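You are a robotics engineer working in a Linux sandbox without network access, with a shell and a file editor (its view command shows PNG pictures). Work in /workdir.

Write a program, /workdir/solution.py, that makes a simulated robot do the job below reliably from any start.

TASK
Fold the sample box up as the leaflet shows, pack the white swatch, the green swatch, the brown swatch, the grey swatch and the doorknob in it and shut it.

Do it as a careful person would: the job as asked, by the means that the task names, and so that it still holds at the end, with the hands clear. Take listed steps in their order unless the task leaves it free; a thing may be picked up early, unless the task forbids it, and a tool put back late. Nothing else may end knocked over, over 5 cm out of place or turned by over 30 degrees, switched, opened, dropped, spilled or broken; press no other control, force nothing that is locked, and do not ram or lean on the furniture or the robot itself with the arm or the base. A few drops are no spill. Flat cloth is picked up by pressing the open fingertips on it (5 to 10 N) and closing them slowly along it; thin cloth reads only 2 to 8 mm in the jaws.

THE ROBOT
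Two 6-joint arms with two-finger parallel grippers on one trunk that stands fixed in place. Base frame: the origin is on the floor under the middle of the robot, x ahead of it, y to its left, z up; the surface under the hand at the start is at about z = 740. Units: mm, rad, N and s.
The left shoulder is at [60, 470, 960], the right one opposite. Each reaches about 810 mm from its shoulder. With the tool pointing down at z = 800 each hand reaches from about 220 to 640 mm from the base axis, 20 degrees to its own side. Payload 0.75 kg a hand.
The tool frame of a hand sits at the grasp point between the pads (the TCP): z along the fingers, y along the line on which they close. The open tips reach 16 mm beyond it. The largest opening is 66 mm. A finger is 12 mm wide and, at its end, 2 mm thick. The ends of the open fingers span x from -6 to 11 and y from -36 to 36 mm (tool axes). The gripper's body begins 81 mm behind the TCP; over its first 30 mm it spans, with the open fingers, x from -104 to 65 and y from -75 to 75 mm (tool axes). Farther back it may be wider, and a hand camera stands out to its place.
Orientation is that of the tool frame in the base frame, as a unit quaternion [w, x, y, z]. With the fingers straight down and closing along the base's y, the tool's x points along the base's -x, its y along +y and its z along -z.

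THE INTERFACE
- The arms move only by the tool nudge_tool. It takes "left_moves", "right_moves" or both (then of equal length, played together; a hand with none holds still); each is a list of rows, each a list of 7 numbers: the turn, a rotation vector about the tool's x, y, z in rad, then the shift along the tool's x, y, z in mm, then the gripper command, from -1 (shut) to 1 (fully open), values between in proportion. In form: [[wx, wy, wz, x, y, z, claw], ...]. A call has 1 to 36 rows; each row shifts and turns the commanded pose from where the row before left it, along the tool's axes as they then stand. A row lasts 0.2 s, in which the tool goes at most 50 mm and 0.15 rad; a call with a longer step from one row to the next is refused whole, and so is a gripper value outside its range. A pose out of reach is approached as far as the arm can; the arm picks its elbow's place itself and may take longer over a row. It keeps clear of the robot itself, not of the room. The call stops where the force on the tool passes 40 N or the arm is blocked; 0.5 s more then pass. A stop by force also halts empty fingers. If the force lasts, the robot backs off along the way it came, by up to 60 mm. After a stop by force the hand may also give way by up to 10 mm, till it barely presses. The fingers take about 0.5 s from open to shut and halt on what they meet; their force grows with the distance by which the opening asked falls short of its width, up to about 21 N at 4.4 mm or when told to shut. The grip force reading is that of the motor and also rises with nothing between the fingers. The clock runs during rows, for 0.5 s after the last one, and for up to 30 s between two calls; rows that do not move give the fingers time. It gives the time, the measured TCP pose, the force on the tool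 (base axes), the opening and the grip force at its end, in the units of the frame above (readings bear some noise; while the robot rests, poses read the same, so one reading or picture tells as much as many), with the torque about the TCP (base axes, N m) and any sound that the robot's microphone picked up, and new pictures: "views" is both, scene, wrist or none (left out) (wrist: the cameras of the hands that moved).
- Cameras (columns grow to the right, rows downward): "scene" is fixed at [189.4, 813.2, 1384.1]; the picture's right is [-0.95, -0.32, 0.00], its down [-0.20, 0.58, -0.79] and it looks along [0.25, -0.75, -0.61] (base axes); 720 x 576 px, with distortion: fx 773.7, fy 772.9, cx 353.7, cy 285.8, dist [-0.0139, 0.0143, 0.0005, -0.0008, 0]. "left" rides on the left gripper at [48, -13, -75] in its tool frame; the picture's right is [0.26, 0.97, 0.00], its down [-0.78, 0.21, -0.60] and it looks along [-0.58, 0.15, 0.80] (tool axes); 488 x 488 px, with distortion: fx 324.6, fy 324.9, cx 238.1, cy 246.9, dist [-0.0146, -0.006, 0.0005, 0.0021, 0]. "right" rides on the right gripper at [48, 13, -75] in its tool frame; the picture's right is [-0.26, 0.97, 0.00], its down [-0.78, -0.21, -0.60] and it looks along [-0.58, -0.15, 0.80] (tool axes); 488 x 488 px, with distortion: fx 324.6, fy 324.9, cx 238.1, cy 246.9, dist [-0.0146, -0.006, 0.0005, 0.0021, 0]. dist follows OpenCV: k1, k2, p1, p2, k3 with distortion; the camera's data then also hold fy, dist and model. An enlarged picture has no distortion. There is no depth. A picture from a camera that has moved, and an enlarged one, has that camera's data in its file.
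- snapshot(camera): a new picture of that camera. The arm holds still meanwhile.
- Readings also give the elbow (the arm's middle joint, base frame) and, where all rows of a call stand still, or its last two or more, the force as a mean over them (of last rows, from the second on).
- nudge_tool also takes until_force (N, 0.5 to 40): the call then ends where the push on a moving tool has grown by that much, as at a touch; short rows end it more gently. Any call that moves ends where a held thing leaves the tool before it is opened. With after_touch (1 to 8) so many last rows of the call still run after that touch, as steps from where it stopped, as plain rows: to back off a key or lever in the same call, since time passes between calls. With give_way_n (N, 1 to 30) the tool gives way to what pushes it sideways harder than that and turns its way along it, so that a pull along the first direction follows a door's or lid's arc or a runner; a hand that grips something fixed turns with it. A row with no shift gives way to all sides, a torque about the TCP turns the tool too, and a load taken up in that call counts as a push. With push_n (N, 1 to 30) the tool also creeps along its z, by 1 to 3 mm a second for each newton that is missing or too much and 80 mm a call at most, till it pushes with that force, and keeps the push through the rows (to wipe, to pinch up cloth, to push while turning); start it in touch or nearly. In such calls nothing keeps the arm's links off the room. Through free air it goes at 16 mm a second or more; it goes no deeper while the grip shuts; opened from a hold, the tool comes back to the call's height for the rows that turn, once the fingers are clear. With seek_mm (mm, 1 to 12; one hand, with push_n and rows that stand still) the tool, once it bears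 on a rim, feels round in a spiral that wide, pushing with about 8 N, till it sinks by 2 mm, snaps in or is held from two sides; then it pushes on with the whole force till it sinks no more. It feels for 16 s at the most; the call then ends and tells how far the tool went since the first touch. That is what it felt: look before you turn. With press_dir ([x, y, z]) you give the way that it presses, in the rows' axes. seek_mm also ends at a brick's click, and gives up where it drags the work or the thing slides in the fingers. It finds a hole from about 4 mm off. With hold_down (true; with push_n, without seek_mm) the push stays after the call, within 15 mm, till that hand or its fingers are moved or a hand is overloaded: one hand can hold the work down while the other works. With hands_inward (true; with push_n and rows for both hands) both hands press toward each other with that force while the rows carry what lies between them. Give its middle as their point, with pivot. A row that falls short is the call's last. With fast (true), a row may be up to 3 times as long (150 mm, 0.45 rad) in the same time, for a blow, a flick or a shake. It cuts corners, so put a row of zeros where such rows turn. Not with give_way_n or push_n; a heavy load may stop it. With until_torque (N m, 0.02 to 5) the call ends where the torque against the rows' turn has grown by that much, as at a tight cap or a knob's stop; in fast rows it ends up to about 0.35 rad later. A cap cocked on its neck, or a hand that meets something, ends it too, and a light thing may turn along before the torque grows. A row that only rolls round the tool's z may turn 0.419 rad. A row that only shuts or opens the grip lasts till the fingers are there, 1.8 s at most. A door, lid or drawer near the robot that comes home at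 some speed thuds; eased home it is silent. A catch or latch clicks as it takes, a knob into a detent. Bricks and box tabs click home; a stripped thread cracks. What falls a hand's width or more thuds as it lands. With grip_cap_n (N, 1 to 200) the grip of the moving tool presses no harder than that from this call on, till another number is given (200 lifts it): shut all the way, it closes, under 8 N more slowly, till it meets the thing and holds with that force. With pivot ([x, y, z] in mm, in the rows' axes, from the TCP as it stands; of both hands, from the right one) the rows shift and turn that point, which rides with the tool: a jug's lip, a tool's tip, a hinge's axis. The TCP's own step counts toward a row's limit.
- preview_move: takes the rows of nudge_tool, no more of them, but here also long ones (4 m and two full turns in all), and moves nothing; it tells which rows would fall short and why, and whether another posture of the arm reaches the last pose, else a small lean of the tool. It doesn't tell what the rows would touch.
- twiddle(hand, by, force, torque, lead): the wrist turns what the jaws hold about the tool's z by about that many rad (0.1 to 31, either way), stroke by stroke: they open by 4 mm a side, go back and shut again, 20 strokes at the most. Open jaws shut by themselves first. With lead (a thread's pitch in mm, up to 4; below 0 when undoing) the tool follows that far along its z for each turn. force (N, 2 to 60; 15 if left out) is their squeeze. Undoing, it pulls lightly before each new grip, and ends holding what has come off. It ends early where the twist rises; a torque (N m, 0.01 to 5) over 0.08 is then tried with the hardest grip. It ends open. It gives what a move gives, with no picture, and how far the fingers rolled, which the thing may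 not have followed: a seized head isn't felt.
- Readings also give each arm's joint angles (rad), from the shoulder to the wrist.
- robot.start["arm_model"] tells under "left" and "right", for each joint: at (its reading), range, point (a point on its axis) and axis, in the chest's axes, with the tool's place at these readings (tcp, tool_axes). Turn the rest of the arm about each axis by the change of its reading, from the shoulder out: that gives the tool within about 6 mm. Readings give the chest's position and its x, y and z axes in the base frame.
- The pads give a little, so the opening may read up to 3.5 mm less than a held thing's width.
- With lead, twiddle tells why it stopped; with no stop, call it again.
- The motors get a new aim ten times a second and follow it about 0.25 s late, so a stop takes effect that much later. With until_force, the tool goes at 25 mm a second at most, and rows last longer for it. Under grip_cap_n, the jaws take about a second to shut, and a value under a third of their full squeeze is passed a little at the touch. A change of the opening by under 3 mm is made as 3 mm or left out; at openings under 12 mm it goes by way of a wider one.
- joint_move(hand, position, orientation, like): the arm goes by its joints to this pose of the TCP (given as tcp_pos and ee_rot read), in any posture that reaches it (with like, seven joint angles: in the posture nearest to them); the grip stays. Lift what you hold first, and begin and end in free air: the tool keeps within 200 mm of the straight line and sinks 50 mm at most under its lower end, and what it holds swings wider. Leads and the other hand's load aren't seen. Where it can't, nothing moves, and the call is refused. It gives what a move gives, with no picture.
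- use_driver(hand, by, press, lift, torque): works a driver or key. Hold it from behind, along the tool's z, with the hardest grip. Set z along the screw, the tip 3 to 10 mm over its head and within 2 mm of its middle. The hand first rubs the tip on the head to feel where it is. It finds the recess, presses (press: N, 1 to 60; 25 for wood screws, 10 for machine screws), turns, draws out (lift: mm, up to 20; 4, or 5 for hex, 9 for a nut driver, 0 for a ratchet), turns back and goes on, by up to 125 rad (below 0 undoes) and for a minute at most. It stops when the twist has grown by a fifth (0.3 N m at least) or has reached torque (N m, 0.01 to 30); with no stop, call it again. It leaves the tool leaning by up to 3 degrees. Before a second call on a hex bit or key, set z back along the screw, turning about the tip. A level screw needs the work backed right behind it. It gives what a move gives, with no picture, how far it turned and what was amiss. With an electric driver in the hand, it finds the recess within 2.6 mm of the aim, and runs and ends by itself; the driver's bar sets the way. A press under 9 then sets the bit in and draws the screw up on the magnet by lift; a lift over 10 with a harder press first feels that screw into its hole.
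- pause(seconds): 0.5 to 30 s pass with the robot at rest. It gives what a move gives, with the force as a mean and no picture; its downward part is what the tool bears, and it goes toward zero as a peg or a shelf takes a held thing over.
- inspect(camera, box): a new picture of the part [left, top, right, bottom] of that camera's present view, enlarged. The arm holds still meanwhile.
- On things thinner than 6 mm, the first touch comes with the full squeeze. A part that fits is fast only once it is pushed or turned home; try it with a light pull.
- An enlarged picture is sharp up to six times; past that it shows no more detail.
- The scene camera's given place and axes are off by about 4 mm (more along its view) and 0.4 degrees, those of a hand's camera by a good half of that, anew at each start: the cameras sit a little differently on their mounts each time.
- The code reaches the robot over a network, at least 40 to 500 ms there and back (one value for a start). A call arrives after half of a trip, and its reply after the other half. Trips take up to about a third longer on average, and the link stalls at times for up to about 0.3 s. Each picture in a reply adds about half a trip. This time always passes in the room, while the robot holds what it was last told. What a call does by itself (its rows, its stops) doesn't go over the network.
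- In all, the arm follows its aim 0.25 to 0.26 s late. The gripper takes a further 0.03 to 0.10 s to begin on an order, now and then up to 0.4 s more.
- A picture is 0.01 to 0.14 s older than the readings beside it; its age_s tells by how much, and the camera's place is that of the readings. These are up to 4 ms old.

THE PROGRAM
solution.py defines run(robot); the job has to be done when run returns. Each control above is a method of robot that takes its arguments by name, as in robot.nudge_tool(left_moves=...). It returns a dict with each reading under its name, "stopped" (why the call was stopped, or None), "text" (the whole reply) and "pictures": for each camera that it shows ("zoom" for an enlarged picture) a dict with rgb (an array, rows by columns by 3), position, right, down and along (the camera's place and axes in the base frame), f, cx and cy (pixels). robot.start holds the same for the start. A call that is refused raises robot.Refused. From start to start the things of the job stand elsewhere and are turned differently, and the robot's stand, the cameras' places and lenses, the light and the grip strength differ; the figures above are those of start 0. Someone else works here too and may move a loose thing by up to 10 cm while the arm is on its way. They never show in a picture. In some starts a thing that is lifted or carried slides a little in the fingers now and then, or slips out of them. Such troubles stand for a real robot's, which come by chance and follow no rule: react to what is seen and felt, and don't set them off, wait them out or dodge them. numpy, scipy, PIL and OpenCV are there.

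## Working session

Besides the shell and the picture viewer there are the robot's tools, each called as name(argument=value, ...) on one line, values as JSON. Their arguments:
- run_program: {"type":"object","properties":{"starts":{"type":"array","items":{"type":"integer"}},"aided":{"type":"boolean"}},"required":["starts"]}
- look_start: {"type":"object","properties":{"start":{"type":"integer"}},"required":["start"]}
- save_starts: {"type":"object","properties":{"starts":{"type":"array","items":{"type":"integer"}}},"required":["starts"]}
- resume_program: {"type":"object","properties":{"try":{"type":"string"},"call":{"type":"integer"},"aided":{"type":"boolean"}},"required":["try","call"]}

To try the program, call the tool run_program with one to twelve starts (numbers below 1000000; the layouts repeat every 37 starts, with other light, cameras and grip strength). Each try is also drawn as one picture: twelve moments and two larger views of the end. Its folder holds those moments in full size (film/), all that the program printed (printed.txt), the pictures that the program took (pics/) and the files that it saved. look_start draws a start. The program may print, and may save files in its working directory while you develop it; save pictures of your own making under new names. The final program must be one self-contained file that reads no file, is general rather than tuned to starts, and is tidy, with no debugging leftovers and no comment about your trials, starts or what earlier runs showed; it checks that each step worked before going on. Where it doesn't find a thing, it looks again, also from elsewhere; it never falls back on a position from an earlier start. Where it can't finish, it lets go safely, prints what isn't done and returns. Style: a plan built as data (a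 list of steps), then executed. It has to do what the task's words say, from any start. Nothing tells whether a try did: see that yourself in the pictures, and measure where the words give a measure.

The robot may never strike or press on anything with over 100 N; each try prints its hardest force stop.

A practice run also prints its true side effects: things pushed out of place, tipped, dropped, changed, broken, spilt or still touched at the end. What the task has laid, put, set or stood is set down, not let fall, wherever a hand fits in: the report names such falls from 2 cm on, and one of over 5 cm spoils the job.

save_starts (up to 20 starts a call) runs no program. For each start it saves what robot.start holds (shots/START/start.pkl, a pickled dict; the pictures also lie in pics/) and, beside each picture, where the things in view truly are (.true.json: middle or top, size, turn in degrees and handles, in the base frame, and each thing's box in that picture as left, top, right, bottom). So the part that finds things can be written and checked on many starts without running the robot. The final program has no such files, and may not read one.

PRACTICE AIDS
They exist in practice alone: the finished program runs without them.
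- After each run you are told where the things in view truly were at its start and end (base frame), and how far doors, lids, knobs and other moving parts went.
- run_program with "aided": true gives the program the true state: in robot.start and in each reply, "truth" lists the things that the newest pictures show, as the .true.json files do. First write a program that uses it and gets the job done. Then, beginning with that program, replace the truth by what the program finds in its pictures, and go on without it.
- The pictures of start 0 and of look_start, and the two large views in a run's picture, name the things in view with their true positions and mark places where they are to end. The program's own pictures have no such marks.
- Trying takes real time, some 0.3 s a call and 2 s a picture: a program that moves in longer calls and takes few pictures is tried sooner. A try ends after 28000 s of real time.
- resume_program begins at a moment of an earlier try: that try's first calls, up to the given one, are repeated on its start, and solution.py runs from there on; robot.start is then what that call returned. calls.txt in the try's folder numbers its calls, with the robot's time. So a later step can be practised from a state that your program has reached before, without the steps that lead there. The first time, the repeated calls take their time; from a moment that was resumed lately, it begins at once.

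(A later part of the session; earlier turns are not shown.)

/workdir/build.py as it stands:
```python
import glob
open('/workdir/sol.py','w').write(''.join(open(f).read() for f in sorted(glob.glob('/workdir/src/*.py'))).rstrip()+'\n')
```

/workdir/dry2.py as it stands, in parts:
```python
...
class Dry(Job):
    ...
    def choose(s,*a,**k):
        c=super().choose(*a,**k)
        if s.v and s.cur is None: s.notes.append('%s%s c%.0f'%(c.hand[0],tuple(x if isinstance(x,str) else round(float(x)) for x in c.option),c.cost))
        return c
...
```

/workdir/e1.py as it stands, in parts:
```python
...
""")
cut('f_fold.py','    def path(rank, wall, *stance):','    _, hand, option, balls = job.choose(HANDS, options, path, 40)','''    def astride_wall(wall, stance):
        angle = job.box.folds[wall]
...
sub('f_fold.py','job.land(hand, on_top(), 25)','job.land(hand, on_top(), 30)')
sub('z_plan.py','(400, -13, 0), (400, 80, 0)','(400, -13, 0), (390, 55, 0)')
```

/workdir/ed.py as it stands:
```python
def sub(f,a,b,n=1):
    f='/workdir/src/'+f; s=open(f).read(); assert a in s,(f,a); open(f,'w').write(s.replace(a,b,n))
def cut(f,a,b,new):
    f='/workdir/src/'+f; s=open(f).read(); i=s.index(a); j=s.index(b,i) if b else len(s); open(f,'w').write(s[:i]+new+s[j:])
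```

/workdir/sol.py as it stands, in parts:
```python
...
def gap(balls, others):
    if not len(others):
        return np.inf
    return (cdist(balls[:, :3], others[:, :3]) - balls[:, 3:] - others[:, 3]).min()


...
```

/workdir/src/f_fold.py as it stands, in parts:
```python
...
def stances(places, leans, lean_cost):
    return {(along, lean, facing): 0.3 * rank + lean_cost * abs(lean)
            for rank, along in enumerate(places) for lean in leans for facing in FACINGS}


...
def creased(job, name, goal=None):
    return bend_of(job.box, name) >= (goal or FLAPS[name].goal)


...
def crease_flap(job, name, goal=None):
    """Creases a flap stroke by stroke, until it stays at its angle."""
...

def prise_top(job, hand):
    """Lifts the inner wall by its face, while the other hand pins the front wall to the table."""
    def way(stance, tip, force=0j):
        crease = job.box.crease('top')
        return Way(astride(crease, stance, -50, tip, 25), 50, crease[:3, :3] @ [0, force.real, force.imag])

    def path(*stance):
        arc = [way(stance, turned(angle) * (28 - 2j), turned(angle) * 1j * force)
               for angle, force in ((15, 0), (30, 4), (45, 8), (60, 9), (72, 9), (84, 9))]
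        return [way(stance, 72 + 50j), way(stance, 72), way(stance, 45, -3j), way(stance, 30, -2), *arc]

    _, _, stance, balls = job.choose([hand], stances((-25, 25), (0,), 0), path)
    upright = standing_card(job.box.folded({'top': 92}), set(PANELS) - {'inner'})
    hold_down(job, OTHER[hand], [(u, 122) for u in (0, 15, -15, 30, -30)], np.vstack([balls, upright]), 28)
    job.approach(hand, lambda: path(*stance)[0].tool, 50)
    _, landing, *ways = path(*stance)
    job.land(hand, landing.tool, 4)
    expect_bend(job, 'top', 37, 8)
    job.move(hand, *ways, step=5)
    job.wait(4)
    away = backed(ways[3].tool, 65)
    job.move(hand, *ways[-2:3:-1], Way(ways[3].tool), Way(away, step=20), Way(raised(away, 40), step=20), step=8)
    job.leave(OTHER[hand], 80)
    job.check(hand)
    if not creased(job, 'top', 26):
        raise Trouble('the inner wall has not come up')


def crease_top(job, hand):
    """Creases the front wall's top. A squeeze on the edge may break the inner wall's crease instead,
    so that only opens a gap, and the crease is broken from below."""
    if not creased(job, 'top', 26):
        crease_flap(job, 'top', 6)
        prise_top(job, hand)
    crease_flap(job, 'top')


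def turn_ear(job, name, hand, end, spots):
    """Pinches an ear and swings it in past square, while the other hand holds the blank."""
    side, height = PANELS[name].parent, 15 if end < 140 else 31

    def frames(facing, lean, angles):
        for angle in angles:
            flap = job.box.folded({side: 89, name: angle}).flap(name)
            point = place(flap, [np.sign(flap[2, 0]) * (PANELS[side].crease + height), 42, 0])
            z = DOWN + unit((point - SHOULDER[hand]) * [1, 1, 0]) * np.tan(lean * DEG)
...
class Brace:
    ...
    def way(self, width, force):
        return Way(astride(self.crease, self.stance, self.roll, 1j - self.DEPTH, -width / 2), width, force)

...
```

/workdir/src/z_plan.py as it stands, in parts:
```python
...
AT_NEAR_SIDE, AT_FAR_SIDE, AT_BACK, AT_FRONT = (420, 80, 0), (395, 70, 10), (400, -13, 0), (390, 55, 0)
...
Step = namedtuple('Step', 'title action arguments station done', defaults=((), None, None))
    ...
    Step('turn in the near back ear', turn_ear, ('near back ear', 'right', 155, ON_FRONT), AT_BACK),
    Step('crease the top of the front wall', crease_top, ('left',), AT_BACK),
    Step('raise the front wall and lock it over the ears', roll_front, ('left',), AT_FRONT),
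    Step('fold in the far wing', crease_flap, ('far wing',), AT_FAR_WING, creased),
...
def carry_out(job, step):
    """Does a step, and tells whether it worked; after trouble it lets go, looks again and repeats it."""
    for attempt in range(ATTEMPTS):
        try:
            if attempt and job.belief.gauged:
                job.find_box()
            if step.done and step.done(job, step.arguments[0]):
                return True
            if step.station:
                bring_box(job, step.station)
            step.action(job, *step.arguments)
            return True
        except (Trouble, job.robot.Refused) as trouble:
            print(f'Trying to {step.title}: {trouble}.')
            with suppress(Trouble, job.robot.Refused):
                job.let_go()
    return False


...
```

```bash
cd /workdir; sed -n '/crease the top/,$p' runs/073_start110/log.txt | grep -v "^   travel" | sed 's/<carry_out:[0-9]*//; s/  r c[0-9]* tip/ R/' | cut -c1-150 | head -60
```

```text
== 1 crease the top t50 c20 box(423,-11,1,t0) 
   choice choose_crease:1426<crease_flap:1431 l (-15, -18, 1) c17
    see#18 l ok n47 w0 [-0.7 -1.7  0.6] 
   stroke:1384<crease_flap:1440 l c24 tip[-10. 171.  15.] e[ 0.  0. -0.] w65.9 f[ 1. -2.  3.]  
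   land:991<stroke:1385 l c25 tip[-11. 172.  15.] e[-1.  1. -2.] w65.9 f[ 2. -4. -6.]  
   land:992<stroke:1385 l c26 tip[ -9. 170.   4.] e[ 1. -0.  3.] w65.9 f[-6.  4. 11.] box(424,-12,1,t0)  
   press:988<land:993 l c27 tip[ -9. 170.   4.] e[ 0.  0. -0.] w65.9 f[-4.  3. 15.]  
   press:988<land:995 l c28 tip[ -9. 170.   4.] e[ 0.  0. -0.] w65.9 f[-1. -2. 24.]  
   stroke:1396<crease_flap:1440 l c29 tip[ -8. 171.   4.] e[-0.  2.  0.] w64.4 f[-6.  4. 21.] box(424,-11,1,t0)  
   stroke:1400<crease_flap:1440 l c30 tip[ -8. 160.  19.] e[ 0. -2. -2.] w52.8 f[-6. 10. 24.]  
   wait 3 c31 w52.6 65.9 
   stroke:1407<crease_flap:1440 l c32 tip[ -7. 168.   7.] e[ 1.  1. -0.] w65.4 f[ 2. -4.  4.] box(425,-13,1,t0)  
   leave:1002<stroke:1408 l c33 tip[ -7. 168.  29.] e[ 1. -0. -1.] w65.7 f[-0. -0. -5.]  
    see#19 l ok n41 w0 [ 0.3 -2.3  0.3] 
   stroke:1384<crease_flap:1440 l c35 tip[ -9. 170.  16.] e[ 1. -1.  1.] w65.7 f[ 4. -6. -5.]  
   land:991<stroke:1385 l c36 tip[-10. 170.  15.] e[ 1. -1. -1.] w65.7 f[ 6. -7. -6.]  
   land:992<stroke:1385 l c37 tip[-10. 171.   5.] e[0. 1. 3.] w65.9 f[-8.  6. 13.] box(426,-14,1,t0)  
   press:988<land:993 l c38 tip[-10. 172.   5.] e[-0.  0.  0.] w65.5 f[ 1. -2. 11.]  
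   press:988<land:995 l c39 tip[-10. 172.   5.] e[ 0.  0. -0.] w65.5 f[-0. -1. 18.]  
   stroke:1396<crease_flap:1440 l c40 tip[-10. 170.   4.] e[-0.  1. -0.] w59.9 f[-6.  7. 21.] box(426,-12,1,t0)  
   stroke:1400<crease_flap:1440 l c41 tip[-10. 163.  21.] e[ 0.  0. -1.] w57.4 f[-8. 13. 26.] box(426,-13,1,t0) T=25 I=16 
   wait 3 c42 w57.4 65.9 
   stroke:1407<crease_flap:1440 l c43 tip[-10. 172.   7.] e[-0.  0. -1.] w65.9 f[ 5. -6.  1.] box(426,-14,1,t0) T=9 I=2 
   leave:1002<stroke:1408 l c44 tip[-10. 172.  29.] e[ 1. -0. -1.] w65.9 f[ 1. -0. -6.]  
    see#20 l ok n40 w0 [ 0.8 -1.5  0.3] 
   choice prise_top:1466<crease_top:1488 l (-25, 0, 1) c0
   choice hold_down:1253<prise_top:1468 r (3, 40, 20, 150) c20
    see#21 r ok n54 w8 [2.4 0.2 0.1] 
   land:991<hold_down:1255 r c50 tip[ 32. 122.  21.] e[ 2. -0.  1.] w0.0 f[-10. -11.   5.]  
   land:992<hold_down:1255 r c51 tip[ 32. 122.   9.] e[ 2. -0.  3.] w0.0 f[-8. -9.  6.] box(427,-13,1,t0) T=9 I=2 
   press:988<land:993 r c52 tip[ 32. 122.   8.] e[ 0.  0. -0.] w0.0 f[ 6.  9. 10.]  
   press:988<land:995 r c53 tip[ 32. 122.   8.] e[-0. -0.  0.] w0.0 f[ 6.  8. 22.] box(426,-13,1,t0) T=9 I=2 
    see#22 l ok n48 w0 [ 3.3 -1.9  0.6] 
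   land:991<prise_top:1471 l c57 tip[-26. 198.  35.] e[-1. -1.  0.] w50.2 f[-4.  3.  4.]  
   land:992<prise_top:1471 l c58 tip[-25. 199.  22.] e[0. 0. 2.] w49.8 f[-7.  3.  9.]  
   press:988<land:993 l c59 tip[-25. 199.  22.] e[ 0.  0. -0.] w49.2 f[ 2. -2.  6.]  
     . l c60 tip[-14. 188.  21.] e[11. 16.  1.] w49.6 f[-6. 10.  8.]  R[ 33. 122.   8.] e[-0. -0. -0.] w0.0
     . l c61 tip[-19. 163.  22.] e[6. 6. 1.] w50.2 f[-4.  9.  8.] box(426,-13,1,t0) T=12 I=5 R[ 33. 122.   8.] e[-0. -0. -0.] w0.0
     . l c62 tip[-23. 158.  24.] e[ 2.  4. -2.] w50.4 f[ 0.  2. -8.] box(426,-13,1,t0) T=15 I=7 R[ 33. 122.   8.] e[-0. -0. -0.] w0.0
     . l c63 tip[-23. 154.  34.] e[2. 2. 1.] w50.7 f[  2.   1. -10.] box(426,-13,1,t0) T=22 I=11 R[ 33. 122.   8.] e[-0. -0. -0.] w0.0
     . l c64 tip[-23. 150.  39.] e[ 2.  2. -0.] w51.1 f[  3.   4. -14.] box(426,-13,1,t0) T=30 I=13 R[ 32. 122.   8.] e[-0. -0. -0.] w0.0
     . l c65 tip[-23. 146.  43.] e[ 2.  3. -1.] w51.3 f[  1.   7. -13.] box(427,-14,1,t0) T=41 I=14 R[ 32. 122.   8.] e[-0. -1. -0.] w0.0
     . l c66 tip[-23. 140.  46.] e[ 2.  3. -0.] w51.1 f[  0.   8. -10.] box(427,-14,1,t0) T=55 I=14 R[ 32. 121.   8.] e[-0. -1. -0.] w0.0
     . l c67 tip[-24. 134.  49.] e[1. 2. 1.] w51.1 f[-6. 10.  0.] box(427,-14,1,t0) T=69 I=14 R[ 32. 121.   8.] e[-0. -1. -0.] w0.0
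   wait 4 c68 w50.9 0.0 box(427,-14,2,t0) T=72 I=13
     . l c69 tip[-25. 133.  50.] e[-0. -4.  4.] w50.7 f[ 7. -2. -8.] box(427,-14,2,t0) T=72 I=11 R[ 32. 121.   8.] e[-1. -1. -0.] w0.0
     . l c70 tip[-26. 137.  50.] e[-1. -5.  6.] w50.7 f[ 5. -2. -4.] box(427,-14,2,t0) T=67 I=10 R[ 32. 121.   8.] e[-1. -1. -0.] w0.0
     . l c71 tip[-26. 141.  48.] e[-1. -6.  9.] w50.4 f[0. 1. 4.] box(427,-14,2,t0) T=59 I=8 R[ 32. 121.   8.] e[-1. -1. -0.] w0.0
     . l c72 tip[-27. 152.  33.] e[-2.  1. -0.] w50.2 f[ 2. -2.  4.] box(427,-14,2,t0) T=39 I=4 R[ 32. 121.   8.] e[-1. -1. -0.] w0.0
     . l c73 tip[-25. 201.  76.] e[ 0. -1.  1.] w50.2 f[ 5. -3. -7.]  R[ 32. 121.   8.] e[-1. -1. -0.] w0.0
     . l c74 tip[-25. 202. 115.] e[-0. -0. -0.] w50.2 f[-2. -1. -6.]  R[ 32. 121.   8.] e[-1. -1. -0.] w0.0
   leave:1002<prise_top:1477 r c75 tip[ 34. 121.  89.] e[2. 0. 1.] w0.0 f[-0.  1. -5.] box(427,-15,2,t0) T=39 I=4 
    see#23 l ok n40 w0 [ 2.8 -0.1  0.1] T 43/39~2 I -0/4~0
   choice choose_crease:1426<crease_flap:1431 l (-15, -24, 1) c19
    see#24 l ok n53 w0 [-0.1 -1.4 -0. ] T 43/39~1 I -0/4~0
   stroke:1384<crease_flap:1440 l c82 tip[-10. 158.  56.] e[ 1.  0. -0.] w65.9 f[-5.  8.  3.]  
   land:991<stroke:1385 l c83 tip[-10. 158.  20.] e[ 1.  0. -0.] w65.9 f[2. 0. 2.]  
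   land:992<stroke:1385 l c84 tip[ -9. 157.   8.] e[ 1. -1.  2.] w65.9 f[-4.  6.  6.]  
   press:988<land:993 l c85 tip[ -9. 156.   7.] e[ 0. -0. -0.] w65.7 f[-1. -1. 11.]  
   press:988<land:995 l c86 tip[ -9. 156.   7.] e[ 0. -0. -0.] w65.4 f[ 1. -3. 19.]  
```

```bash
cd /workdir; : > fine.txt; python3 - <<'EOF'
from ed import *
cut('f_fold.py','def prise_top(job, hand):','    def way(stance','''def prise_top(job, hand):
    """Breaks the crease below the top strip, from under the inner wall while the other hand pins the front wall.

    A squeeze on the inner wall's edge may break its own crease instead, so that only opens a gap.
    """
''')
cut('f_fold.py','def crease_top(job, hand):','def turn_ear(job','')
sub('f_fold.py',"""    _, _, stance, balls = job.choose([hand], stances((-25, 25), (0,), 0), path)
""","""    crease_flap(job, 'top', 6)
    if creased(job, 'top', 26):
        return
    _, _, stance, balls = job.choose([hand], stances((-25, 25), (0,), 0), path)
""")
sub('z_plan.py',"""    Step('crease the top of the front wall', crease_top, ('left',), AT_BACK),
""","""    Step('prise up the inner wall', prise_top, ('left',), AT_BACK),
    Step('crease the top of the front wall', crease_flap, ('top',), AT_FRONT, creased),
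""")
sub('z_plan.py',"step.done(job, step.arguments[0])","step.done(job, *step.arguments)")
EOF
python3 build.py; cat dryall.sh; cat dry2.py
```

```text
export OMP_NUM_THREADS=1 OPENBLAS_NUM_THREADS=1
python3 dry2.py ${1:-q} ${2:-99} $(seq 0 18) > /tmp/dryA.txt 2>&1 &
python3 dry2.py ${1:-q} ${2:-99} $(seq 19 36) > /tmp/dryB.txt 2>&1; wait; cat /tmp/dryA.txt /tmp/dryB.txt
"""kinematic dry run of the whole plan with a perfect robot"""
import sys,time,traceback
from dbg import *
import sol
class Robot:
    class Refused(Exception): pass
    def __init__(s,st): s.start=st
class Dry(Job):
    def __init__(s,n,verbose):
        st,tr=start(n); super().__init__(Robot(st)); s.v=verbose; s.t=0; s.fake=2; s.worst={}
        b=tr['sample box']; s.belief.mean[Belief.SPOT]=*b['centre'][:2],(b['yaw']%360-180)*DEG; s.belief.gauged=True
        rs=np.random.RandomState(n)
        for a in s.arms.values():
            a.error[:6]=rs.randn(6)*Arm.SPREAD[:6]*.8; a.q=a.target=a.joints(HOME[a.hand])
        s.true={k:Thing(k,np.r_[tr[k]['centre'][:2],tr[k]['yaw']*DEG] if k in tr else np.array([330,-400,0.]),1,False) for k in THINGS}
        y=b['centre'][1]; s.bare=(TABLE_SPOTS[:,1]<y+600)&(TABLE_SPOTS[:,1]>y-705)&(TABLE_SPOTS[:,0]>b['centre'][0]-200)
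    def width(s,h): w=s.arms[h].width; return w if w>0 else s.fake
    def wait(s,t): s.t+=t
    def move(s,hand,*ways,step=30,hold=1,free=False,grip=200):
        a=s.arms[hand]; plan=a.schedule([as_way(w) for w in ways],step); s.t+=.2*(len(plan)+hold)+.8; ob=s.body(OTHER[hand])
        for q,w,f in plan[::2]+plan[-1:]:
            B=body(a,a.tool(q),q,max(w,0))
            for k,g in (('room',room(B,700)),('arm',gap(B,ob)),('thing',gap(B,s.others(s.cur)))): s.worst[k]=min(s.worst.get(k,99),g)
        a.q=a.target=plan[-1][0]; a.width,a.force=plan[-1][1:]
    def shot(s,n): return None
    def look(s,h): return True
    def find_box(s): [s.park(h) for h in HANDS]
    def locate(s,*n): s.things.update({k:s.true[k] for k in n if k not in s.things})
    def notice(s,sh): pass
    def confirm(s,hand,name,spot,in_box): s.true[name]=s.things[name]=Thing(name,np.array(spot),1,in_box)
    def choose(s,*a,**k):
        c=super().choose(*a,**k)
        if s.v and s.cur is None: s.notes.append('%s%s c%.0f'%(c.hand[0],tuple(x if isinstance(x,str) else round(float(x)) for x in c.option),c.cost))
        return c
cc=sol.choose_carry
def choose_carry(job,name,goals,into):
    r=cc(job,name,goals,into); job.notes.append('%s %s -> %s'%(r[0][0],tuple(int(x) for x in r[1]),(np.array(r[2])*[1,1,1/DEG]).round())); return r
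sol.choose_carry=choose_carry
def dry(n,verbose,upto=99):
    j=Dry(n,verbose); t0=time.time()
    for st in PLAN[1:upto]:
        j.worst={}; j.notes=[]; j.cur=None; j.fake=8; t=j.t; c0=time.time()
        try:
            if st.done and st.done(j,st.arguments[0]): continue
            if st.station: bring_box(j,st.station)
            if st.action in (make_way,pack): j.cur=st.arguments[0]; j.fake=30 if j.cur==KNOB else 49
            st.action(j,*st.arguments)
        except Trouble as e:
            print(n,'FAIL',st.title,e,[f.name for f in traceback.extract_tb(e.__traceback__)][1:],j.notes); 
            if st.action not in (make_way,pack): return
        w=j.worst; bad=w and (w['room']<-9 or w['arm']<5 or w['thing']<0)
        if (verbose and j.t>t) or bad: print(n,st.title[:28],'%.0fs cpu%.1f'%(j.t-t,time.time()-c0),{k:round(v) for k,v in w.items() if v<20},'; '.join(j.notes))
    print(n,'total %.0f s, cpu %.0f'%(j.t,time.time()-t0))
if __name__=='__main__':
    v=sys.argv[1]=='v'
    for n in sys.argv[3:]: dry(int(n),v,int(sys.argv[2]))
```

```bash
cd /workdir && for r in 068_start100 068_start104 068_start111; do echo $r; sed -n '/^== 14/,/^== 15/p' runs/$r/log.txt | sed -n '/squeeze_tabs/,$p' | grep -v "^   travel\|choice" | sed 's/<roll_front:[0-9]*//; s/<carry_out:[0-9]*//; s/box([^)]*)//; s/[nf]\(BE\|S\|FE\)=[0-9]* *//g' | cut -c1-130 | head -42; done
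```

```text
068_start100
   squeeze_tabs:1608 l c386 tip[45. 80. 14.] e[5. 1. 8.] w28.1 f[-10.  13.  12.]  F=90 T=98 I=56 
   squeeze_tabs:1613 l c387 tip[45. 87. 15.] e[5. 5. 1.] w12.2 f[ 7. -4. -9.]  F=90 T=70 I=104 
   wait 3 c388 w8.3 0.0  F=90 T=71 I=109
   squeeze_tabs:1618 l c389 tip[44. 89. 15.] e[4. 1. 2.] w8.3 f[ 4. -4.  9.]  
   roll_front:1654 l c390 tip[44. 85. 21.] e[ 4. -3.  9.] w40.3 f[-2.  1. -6.]  F=90 T=70 I=109 
   leave:992 l c391 tip[ 46.  83. 107.] e[ 2. -1.  6.] w40.3 f[-1.  1. -5.]  
    see#84 l ok n23 w0 [-8.   2.7 -0.4] T 90/70~2 I 90/109~2
   roll_front:1664 l c393 tip[40. 87. 86.] e[ 0. -1.  6.] w0.0 f[ 2. -2.  3.]  F=90 T=70 I=108 
   land:981 l c394 tip[42. 88. 74.] e[ 2. -0.  4.] w0.0 f[-0. -0.  3.]  
   land:982 l c395 tip[39. 90. 56.] e[-1.  2.  2.] w0.0 f[-9.  8.  7.]  
   press:978<land:983 l c396 tip[38. 90. 56.] e[-0.  0. -0.] w0.0 f[ 0.  0. 10.]  
   press:978<land:985 l c397 tip[38. 91. 55.] e[-0.  0. -0.] w0.0 f[-3.  2. 22.]  
   wait 3 c398 w0.0 0.0 
   leave:992 l c399 tip[ 41.  90. 128.] e[ 3. -1.  2.] w0.0 f[ 0.  0. -6.]  
   leave:992 r c400 tip[ 19. -18.  92.] e[-1. -0.  5.] w0.0 f[ 1.  3. -5.]  
    see#85 l none n13 w0 [-8.   2.7 -0.4] T 90/70~2 I 90/108~2
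    see#86 l ok n93 w0 [-8.2  3.1  0.1] fBE 94/91~4 T 90/70~4 I 90/108~4
== 15 fold in the far wing t894 c404  F=90 T=70 I=108
068_start104
   squeeze_tabs:1608 l c426 tip[43. 79. 10.] e[3. 0. 4.] w27.5 f[2. 2. 8.]  F=90 T=98 I=58 
   squeeze_tabs:1613 l c427 tip[43. 88. 11.] e[3. 6. 1.] w8.1 f[ 9. -6. -9.]  F=90 T=71 I=109 
   wait 3 c428 w8.1 0.0 
   squeeze_tabs:1618 l c429 tip[44. 88. 11.] e[4. 0. 3.] w8.1 f[ 1. -2. 12.]  
   roll_front:1654 l c430 tip[44. 84. 16.] e[ 4. -4.  8.] w40.0 f[ 4. -3. -5.]  F=90 T=70 I=109 
   leave:992 l c431 tip[ 45.  82. 105.] e[ 2. -2.  9.] w40.0 f[-0. -1. -5.]  F=90 T=70 I=109 
    see#91 l ok n25 w0 [-0.8 -1.1 -0.7] fBE 96/91~6 T 90/70~2 I 90/109~2
   roll_front:1664 l c433 tip[41. 86. 86.] e[ 1. -2.  5.] w0.0 f[-1. -1.  3.]  F=90 T=70 I=108 
   land:981 l c434 tip[41. 87. 75.] e[ 1. -1.  5.] w0.0 f[ 0. -1.  2.]  
   land:982 l c435 tip[38. 90. 56.] e[-2.  2.  1.] w0.0 f[-5.  4.  6.]  F=90 T=70 I=108 
   press:978<land:983 l c436 tip[39. 90. 56.] e[ 0. -0. -0.] w0.0 f[ 3. -3. 12.]  
   press:978<land:985 l c437 tip[39. 90. 55.] e[ 0.  0. -0.] w0.0 f[-6.  4. 24.]  
   wait 3 c438 w0.0 0.0 
   leave:992 l c439 tip[ 40.  90. 128.] e[ 1. -0.  2.] w0.0 f[ 0. -0. -5.]  F=90 T=70 I=108 
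   leave:992 r c440 tip[ 17. -19.  88.] e[-1.  0.  1.] w0.0 f[ 0. -2. -6.]  
    see#92 l ok n25 w0 [-0.4 -1.3 -0.6] fBE 96/91~6 T 90/70~2 I 90/108~2
== 15 fold in the far wing t894 c441  F=90 T=70 I=108
068_start111
   squeeze_tabs:1608 l c386 tip[42. 78. 10.] e[ 2. -0.  4.] w27.5 f[-6.  9. 10.]  F=90 T=98 I=59 
   squeeze_tabs:1613 l c387 tip[42. 82. 10.] e[ 2. -0. -0.] w20.8 f[10. -6. -7.]  F=89 T=85 I=80 
   wait 3 c388 w8.4 0.0  F=90 T=71 I=109
   squeeze_tabs:1618 l c389 tip[42. 88. 10.] e[ 2. -0.  2.] w8.4 f[ 4. -4. 15.]  F=90 T=72 I=109 
   roll_front:1654 l c390 tip[42. 84. 12.] e[ 2. -4.  4.] w40.1 f[ 0.  0. -5.]  F=90 T=78 I=101 
   leave:992 l c391 tip[42. 82. 95.] e[-0. -3.  2.] w40.1 f[ 1.  0. -4.]  F=90 T=79 I=100 
    see#80 l ok n24 w0 [2.9 1.9 0.2] nBE 94/90~4 fBE 93/90~6 T 90/79~2 I 90/100~2
   roll_front:1664 l c393 tip[40. 86. 83.] e[-0. -2.  3.] w0.0 f[ 0. -1.  3.]  F=90 T=80 I=99 
   land:981 l c394 tip[40. 85. 73.] e[ 0. -3.  4.] w0.0 f[ 0. -2.  3.]  
   ! heard: click, click
   land:982 l c395 tip[39. 87. 56.] e[-1. -1.  2.] w0.0 f[ 0. -2.  8.]  
   press:978<land:983 l c396 tip[39. 87. 56.] e[-0.  0.  0.] w0.0 f[-3.  4. 10.]  F=90 T=81 I=98 
   press:978<land:985 l c397 tip[39. 86. 55.] e[-0. -0. -1.] w0.0 f[-2.  2. 25.]  F=90 T=90 I=89 
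   wait 3 c398 w0.0 0.0  F=90 T=91 I=89
   leave:992 l c399 tip[ 38.  86. 125.] e[-1. -0. -0.] w0.0 f[ 0.  0. -5.]  F=89 T=91 I=89 
   leave:992 r c400 tip[ 22. -18.  88.] e[ 2.  0. -0.] w0.0 f[-0. -1. -6.]  
    see#81 l ok n24 w0 [2.9 1.7 0.3] nBE 94/90~4 fBE 93/90~6
== 15 fold in the far wing t818 c401  F=89 T=91 I=89
```

```bash
cd /workdir && grep -h -B3 "cannot follow" runs/068_start1*/log.txt | cut -c1-200; grep -h "!!!" runs/068_start1*/log.txt | grep -v "cannot follow\|gauge\|nowhere" | cut -c14-190 | sed 's/<carry_out.*//' | sort | uniq -c | sort -rn | head -30; sed -n '1380,1398p' runs/068_start100/sol_used.py | grep -n "job.move\|job.leave"
```

```text
   press:978<land:985 r c106 tip[-99. -67.   5.] e[-0.  0. -1.] w66.0 f[-1. -1. 16.]  
   stroke:1382<crease_flap:1421 r c107 tip[-96. -68.   5.] e[-2. -1.  0.] w57.2 f[-5. -5. 18.] box(475,7,-3,t0) nS=70 
   stroke:1383<crease_flap:1421 r c107 tip[-96. -68.   5.] e[-2. -1.  0.] w57.2 f[-5. -5. 18.]  
!!! Trying to raise the first side wall: the right arm cannot follow its path. schedule:387<move:947<stroke:1383<crease_flap:1421<first_side:1433<carry_out:2115 c107
--
   press:978<land:985 r c89 tip[-98. -67.   6.] e[ 0. -0. -0.] w65.4 f[-2. -2. 19.]  
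   stroke:1382<crease_flap:1421 r c90 tip[-95. -67.   6.] e[-0. -0.  0.] w59.1 f[-6. -6. 20.]  
   stroke:1383<crease_flap:1421 r c90 tip[-95. -67.   6.] e[-0. -0.  0.] w59.1 f[-6. -6. 20.]  
!!! Trying to raise the first side wall: the right arm cannot follow its path. schedule:387<move:947<stroke:1383<crease_flap:1421<first_side:1433<carry_out:2115 c90
--
   press:978<land:985 l c115 tip[-99.  73.   6.] e[ 0.  0. -0.] w65.9 f[-1.  1. 16.]  
   stroke:1382<crease_flap:1421 l c116 tip[-97.  73.   6.] e[-1.  0.  0.] w58.2 f[-5.  6. 17.] box(408,43,-18,t0) nS=67 
   stroke:1383<crease_flap:1421 l c116 tip[-97.  73.   6.] e[-1.  0.  0.] w58.2 f[-5.  6. 17.]  
!!! Trying to raise the first side wall: the left arm cannot follow its path. schedule:387<move:947<stroke:1383<crease_flap:1421<first_side:1433<carry_out:2115 c116
      5  pack the doorknob: there is no way to carry the doorknob. choose_carry:1923<pack:2037
      4  raise the front wall and lock it over the ears: the left hand met something hard. move:968<follow:1601<roll_front:1648
      4  raise the front wall and lock it over the ears: the left hand did not get where it was sent. move:972<follow:1601<roll_front:1648
      2  see that the doorknob is out of the way: the doorknob is not where it was. confirm:1895<carry:1942<set_aside:2006<make_way:2012
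      2  raise the front wall and lock it over the ears: the front wall has sprung open. roll_front:1659
      2  raise the far side wall: the far side does not stay up. crease_flap:1422
      1 s folded, packed and shut.  c810
      1 s folded, packed and shut.  c781
      1 s folded, packed and shut.  c760
      1 s folded, packed and shut.  c697
      1  turn in the far front ear: the fingers have missed the card. pinch:1228<turn_ear:1456
      1  turn in the far front ear: the fingers have missed the card. pinch:1228<slide:1273<bring_box:1288
      1  see that the green swatch is out of the way: the green swatch is not where it was. confirm:1895<carry:1942<set_aside:2006<make_way:2012
      1  see that the green swatch is out of the way: something slipped out of the left hand. move:970<carry:1953<set_aside:2006<make_way:2012
      1  see that the doorknob is out of the way: something slipped out of the right hand. move:970<carry:1957<set_aside:2006<make_way:2012
      1  raise the front wall and lock it over the ears: the tabs have not reached their slots. squeeze_tabs:1620<roll_front:1652
      1  raise the front wall and lock it over the ears: the left hand met something hard. move:968<leave:992<roll_front:1655
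      1  raise the front wall and lock it over the ears: the front wall has fallen back. roll_front:1646
      1  raise the front wall and lock it over the ears: the front wall does not come upright. stand_front:1595<roll_front:1638
      1  raise the far side wall: the left hand did not get where it was sent. move:972<stroke:1383<crease_flap:1421
      1  pack the grey swatch: the grey swatch is not where it was. confirm:1895<carry:1942<pack:2038
      1  crease the top of the front wall: the left hand met something hard. move:968<stroke:1388<crease_flap:1421
      1  crease the top of the front wall: the left hand met something hard. move:968<stroke:1383<crease_flap:1421
3:    job.move(hand, replace(ways[0], force=DOWN * 20, rows=2), step=3, hold=3, grip=grip)
4:    job.move(hand, *ways[1:], step=7, hold=2, grip=grip)
9:    job.move(hand, Way(at(roll, width), width, DOWN * 10), Way(at(3, OPEN), OPEN, DOWN * 10), step=8)
10:    job.leave(hand, section(name, springs_to)[1].imag + 14)
13:        job.move(hand, aside)
```

```bash
cd /workdir && ls && wc -l src/*.py
```

```text
__pycache__
boxm.py
build.py
c1.py
c2.py
c3.py
c4.py
cal1.pkl
cal1.py
cal2.pkl
cal2.py
cal3.py
cal4.py
cal5.py
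dbg.py
dev.py
dev.sh
dev2.py
dev3.py
dev4.py
dev5.py
dry.py
dry2.py
dryall.sh
e1.py
ed.py
fine.txt
fr.py
fr2.py
fr3.py
fr4.py
fr5.py
fv.py
geo.py
harness.py
kin.py
lay.py
lay2.py
lg.sh
mont.py
pics
plat.py
rec
rect.py
rig.py
rig0.py
runs
shots
sol.py
solution.py
src
st.sh
start0
strokes.py
t1.py
t10.py
t11.py
t12.py
t13.py
t14.py
t15.py
t16.py
t17.py
t18.py
t19.py
t2.py
t20.py
t21.py
t22.py
t3.py
t4.py
t5.py
t6.py
t7.py
t8.py
t9.py
top.py
variant.txt
vis.py
   129 src/a_geometry.py
   105 src/b_box.py
   216 src/c_arm.py
   286 src/d_sight.py
   124 src/d_things.py
   335 src/e_rig.py
   529 src/f_fold.py
   135 src/g_lid.py
   233 src/h_pack.py
    97 src/z_plan.py
  2189 total
```

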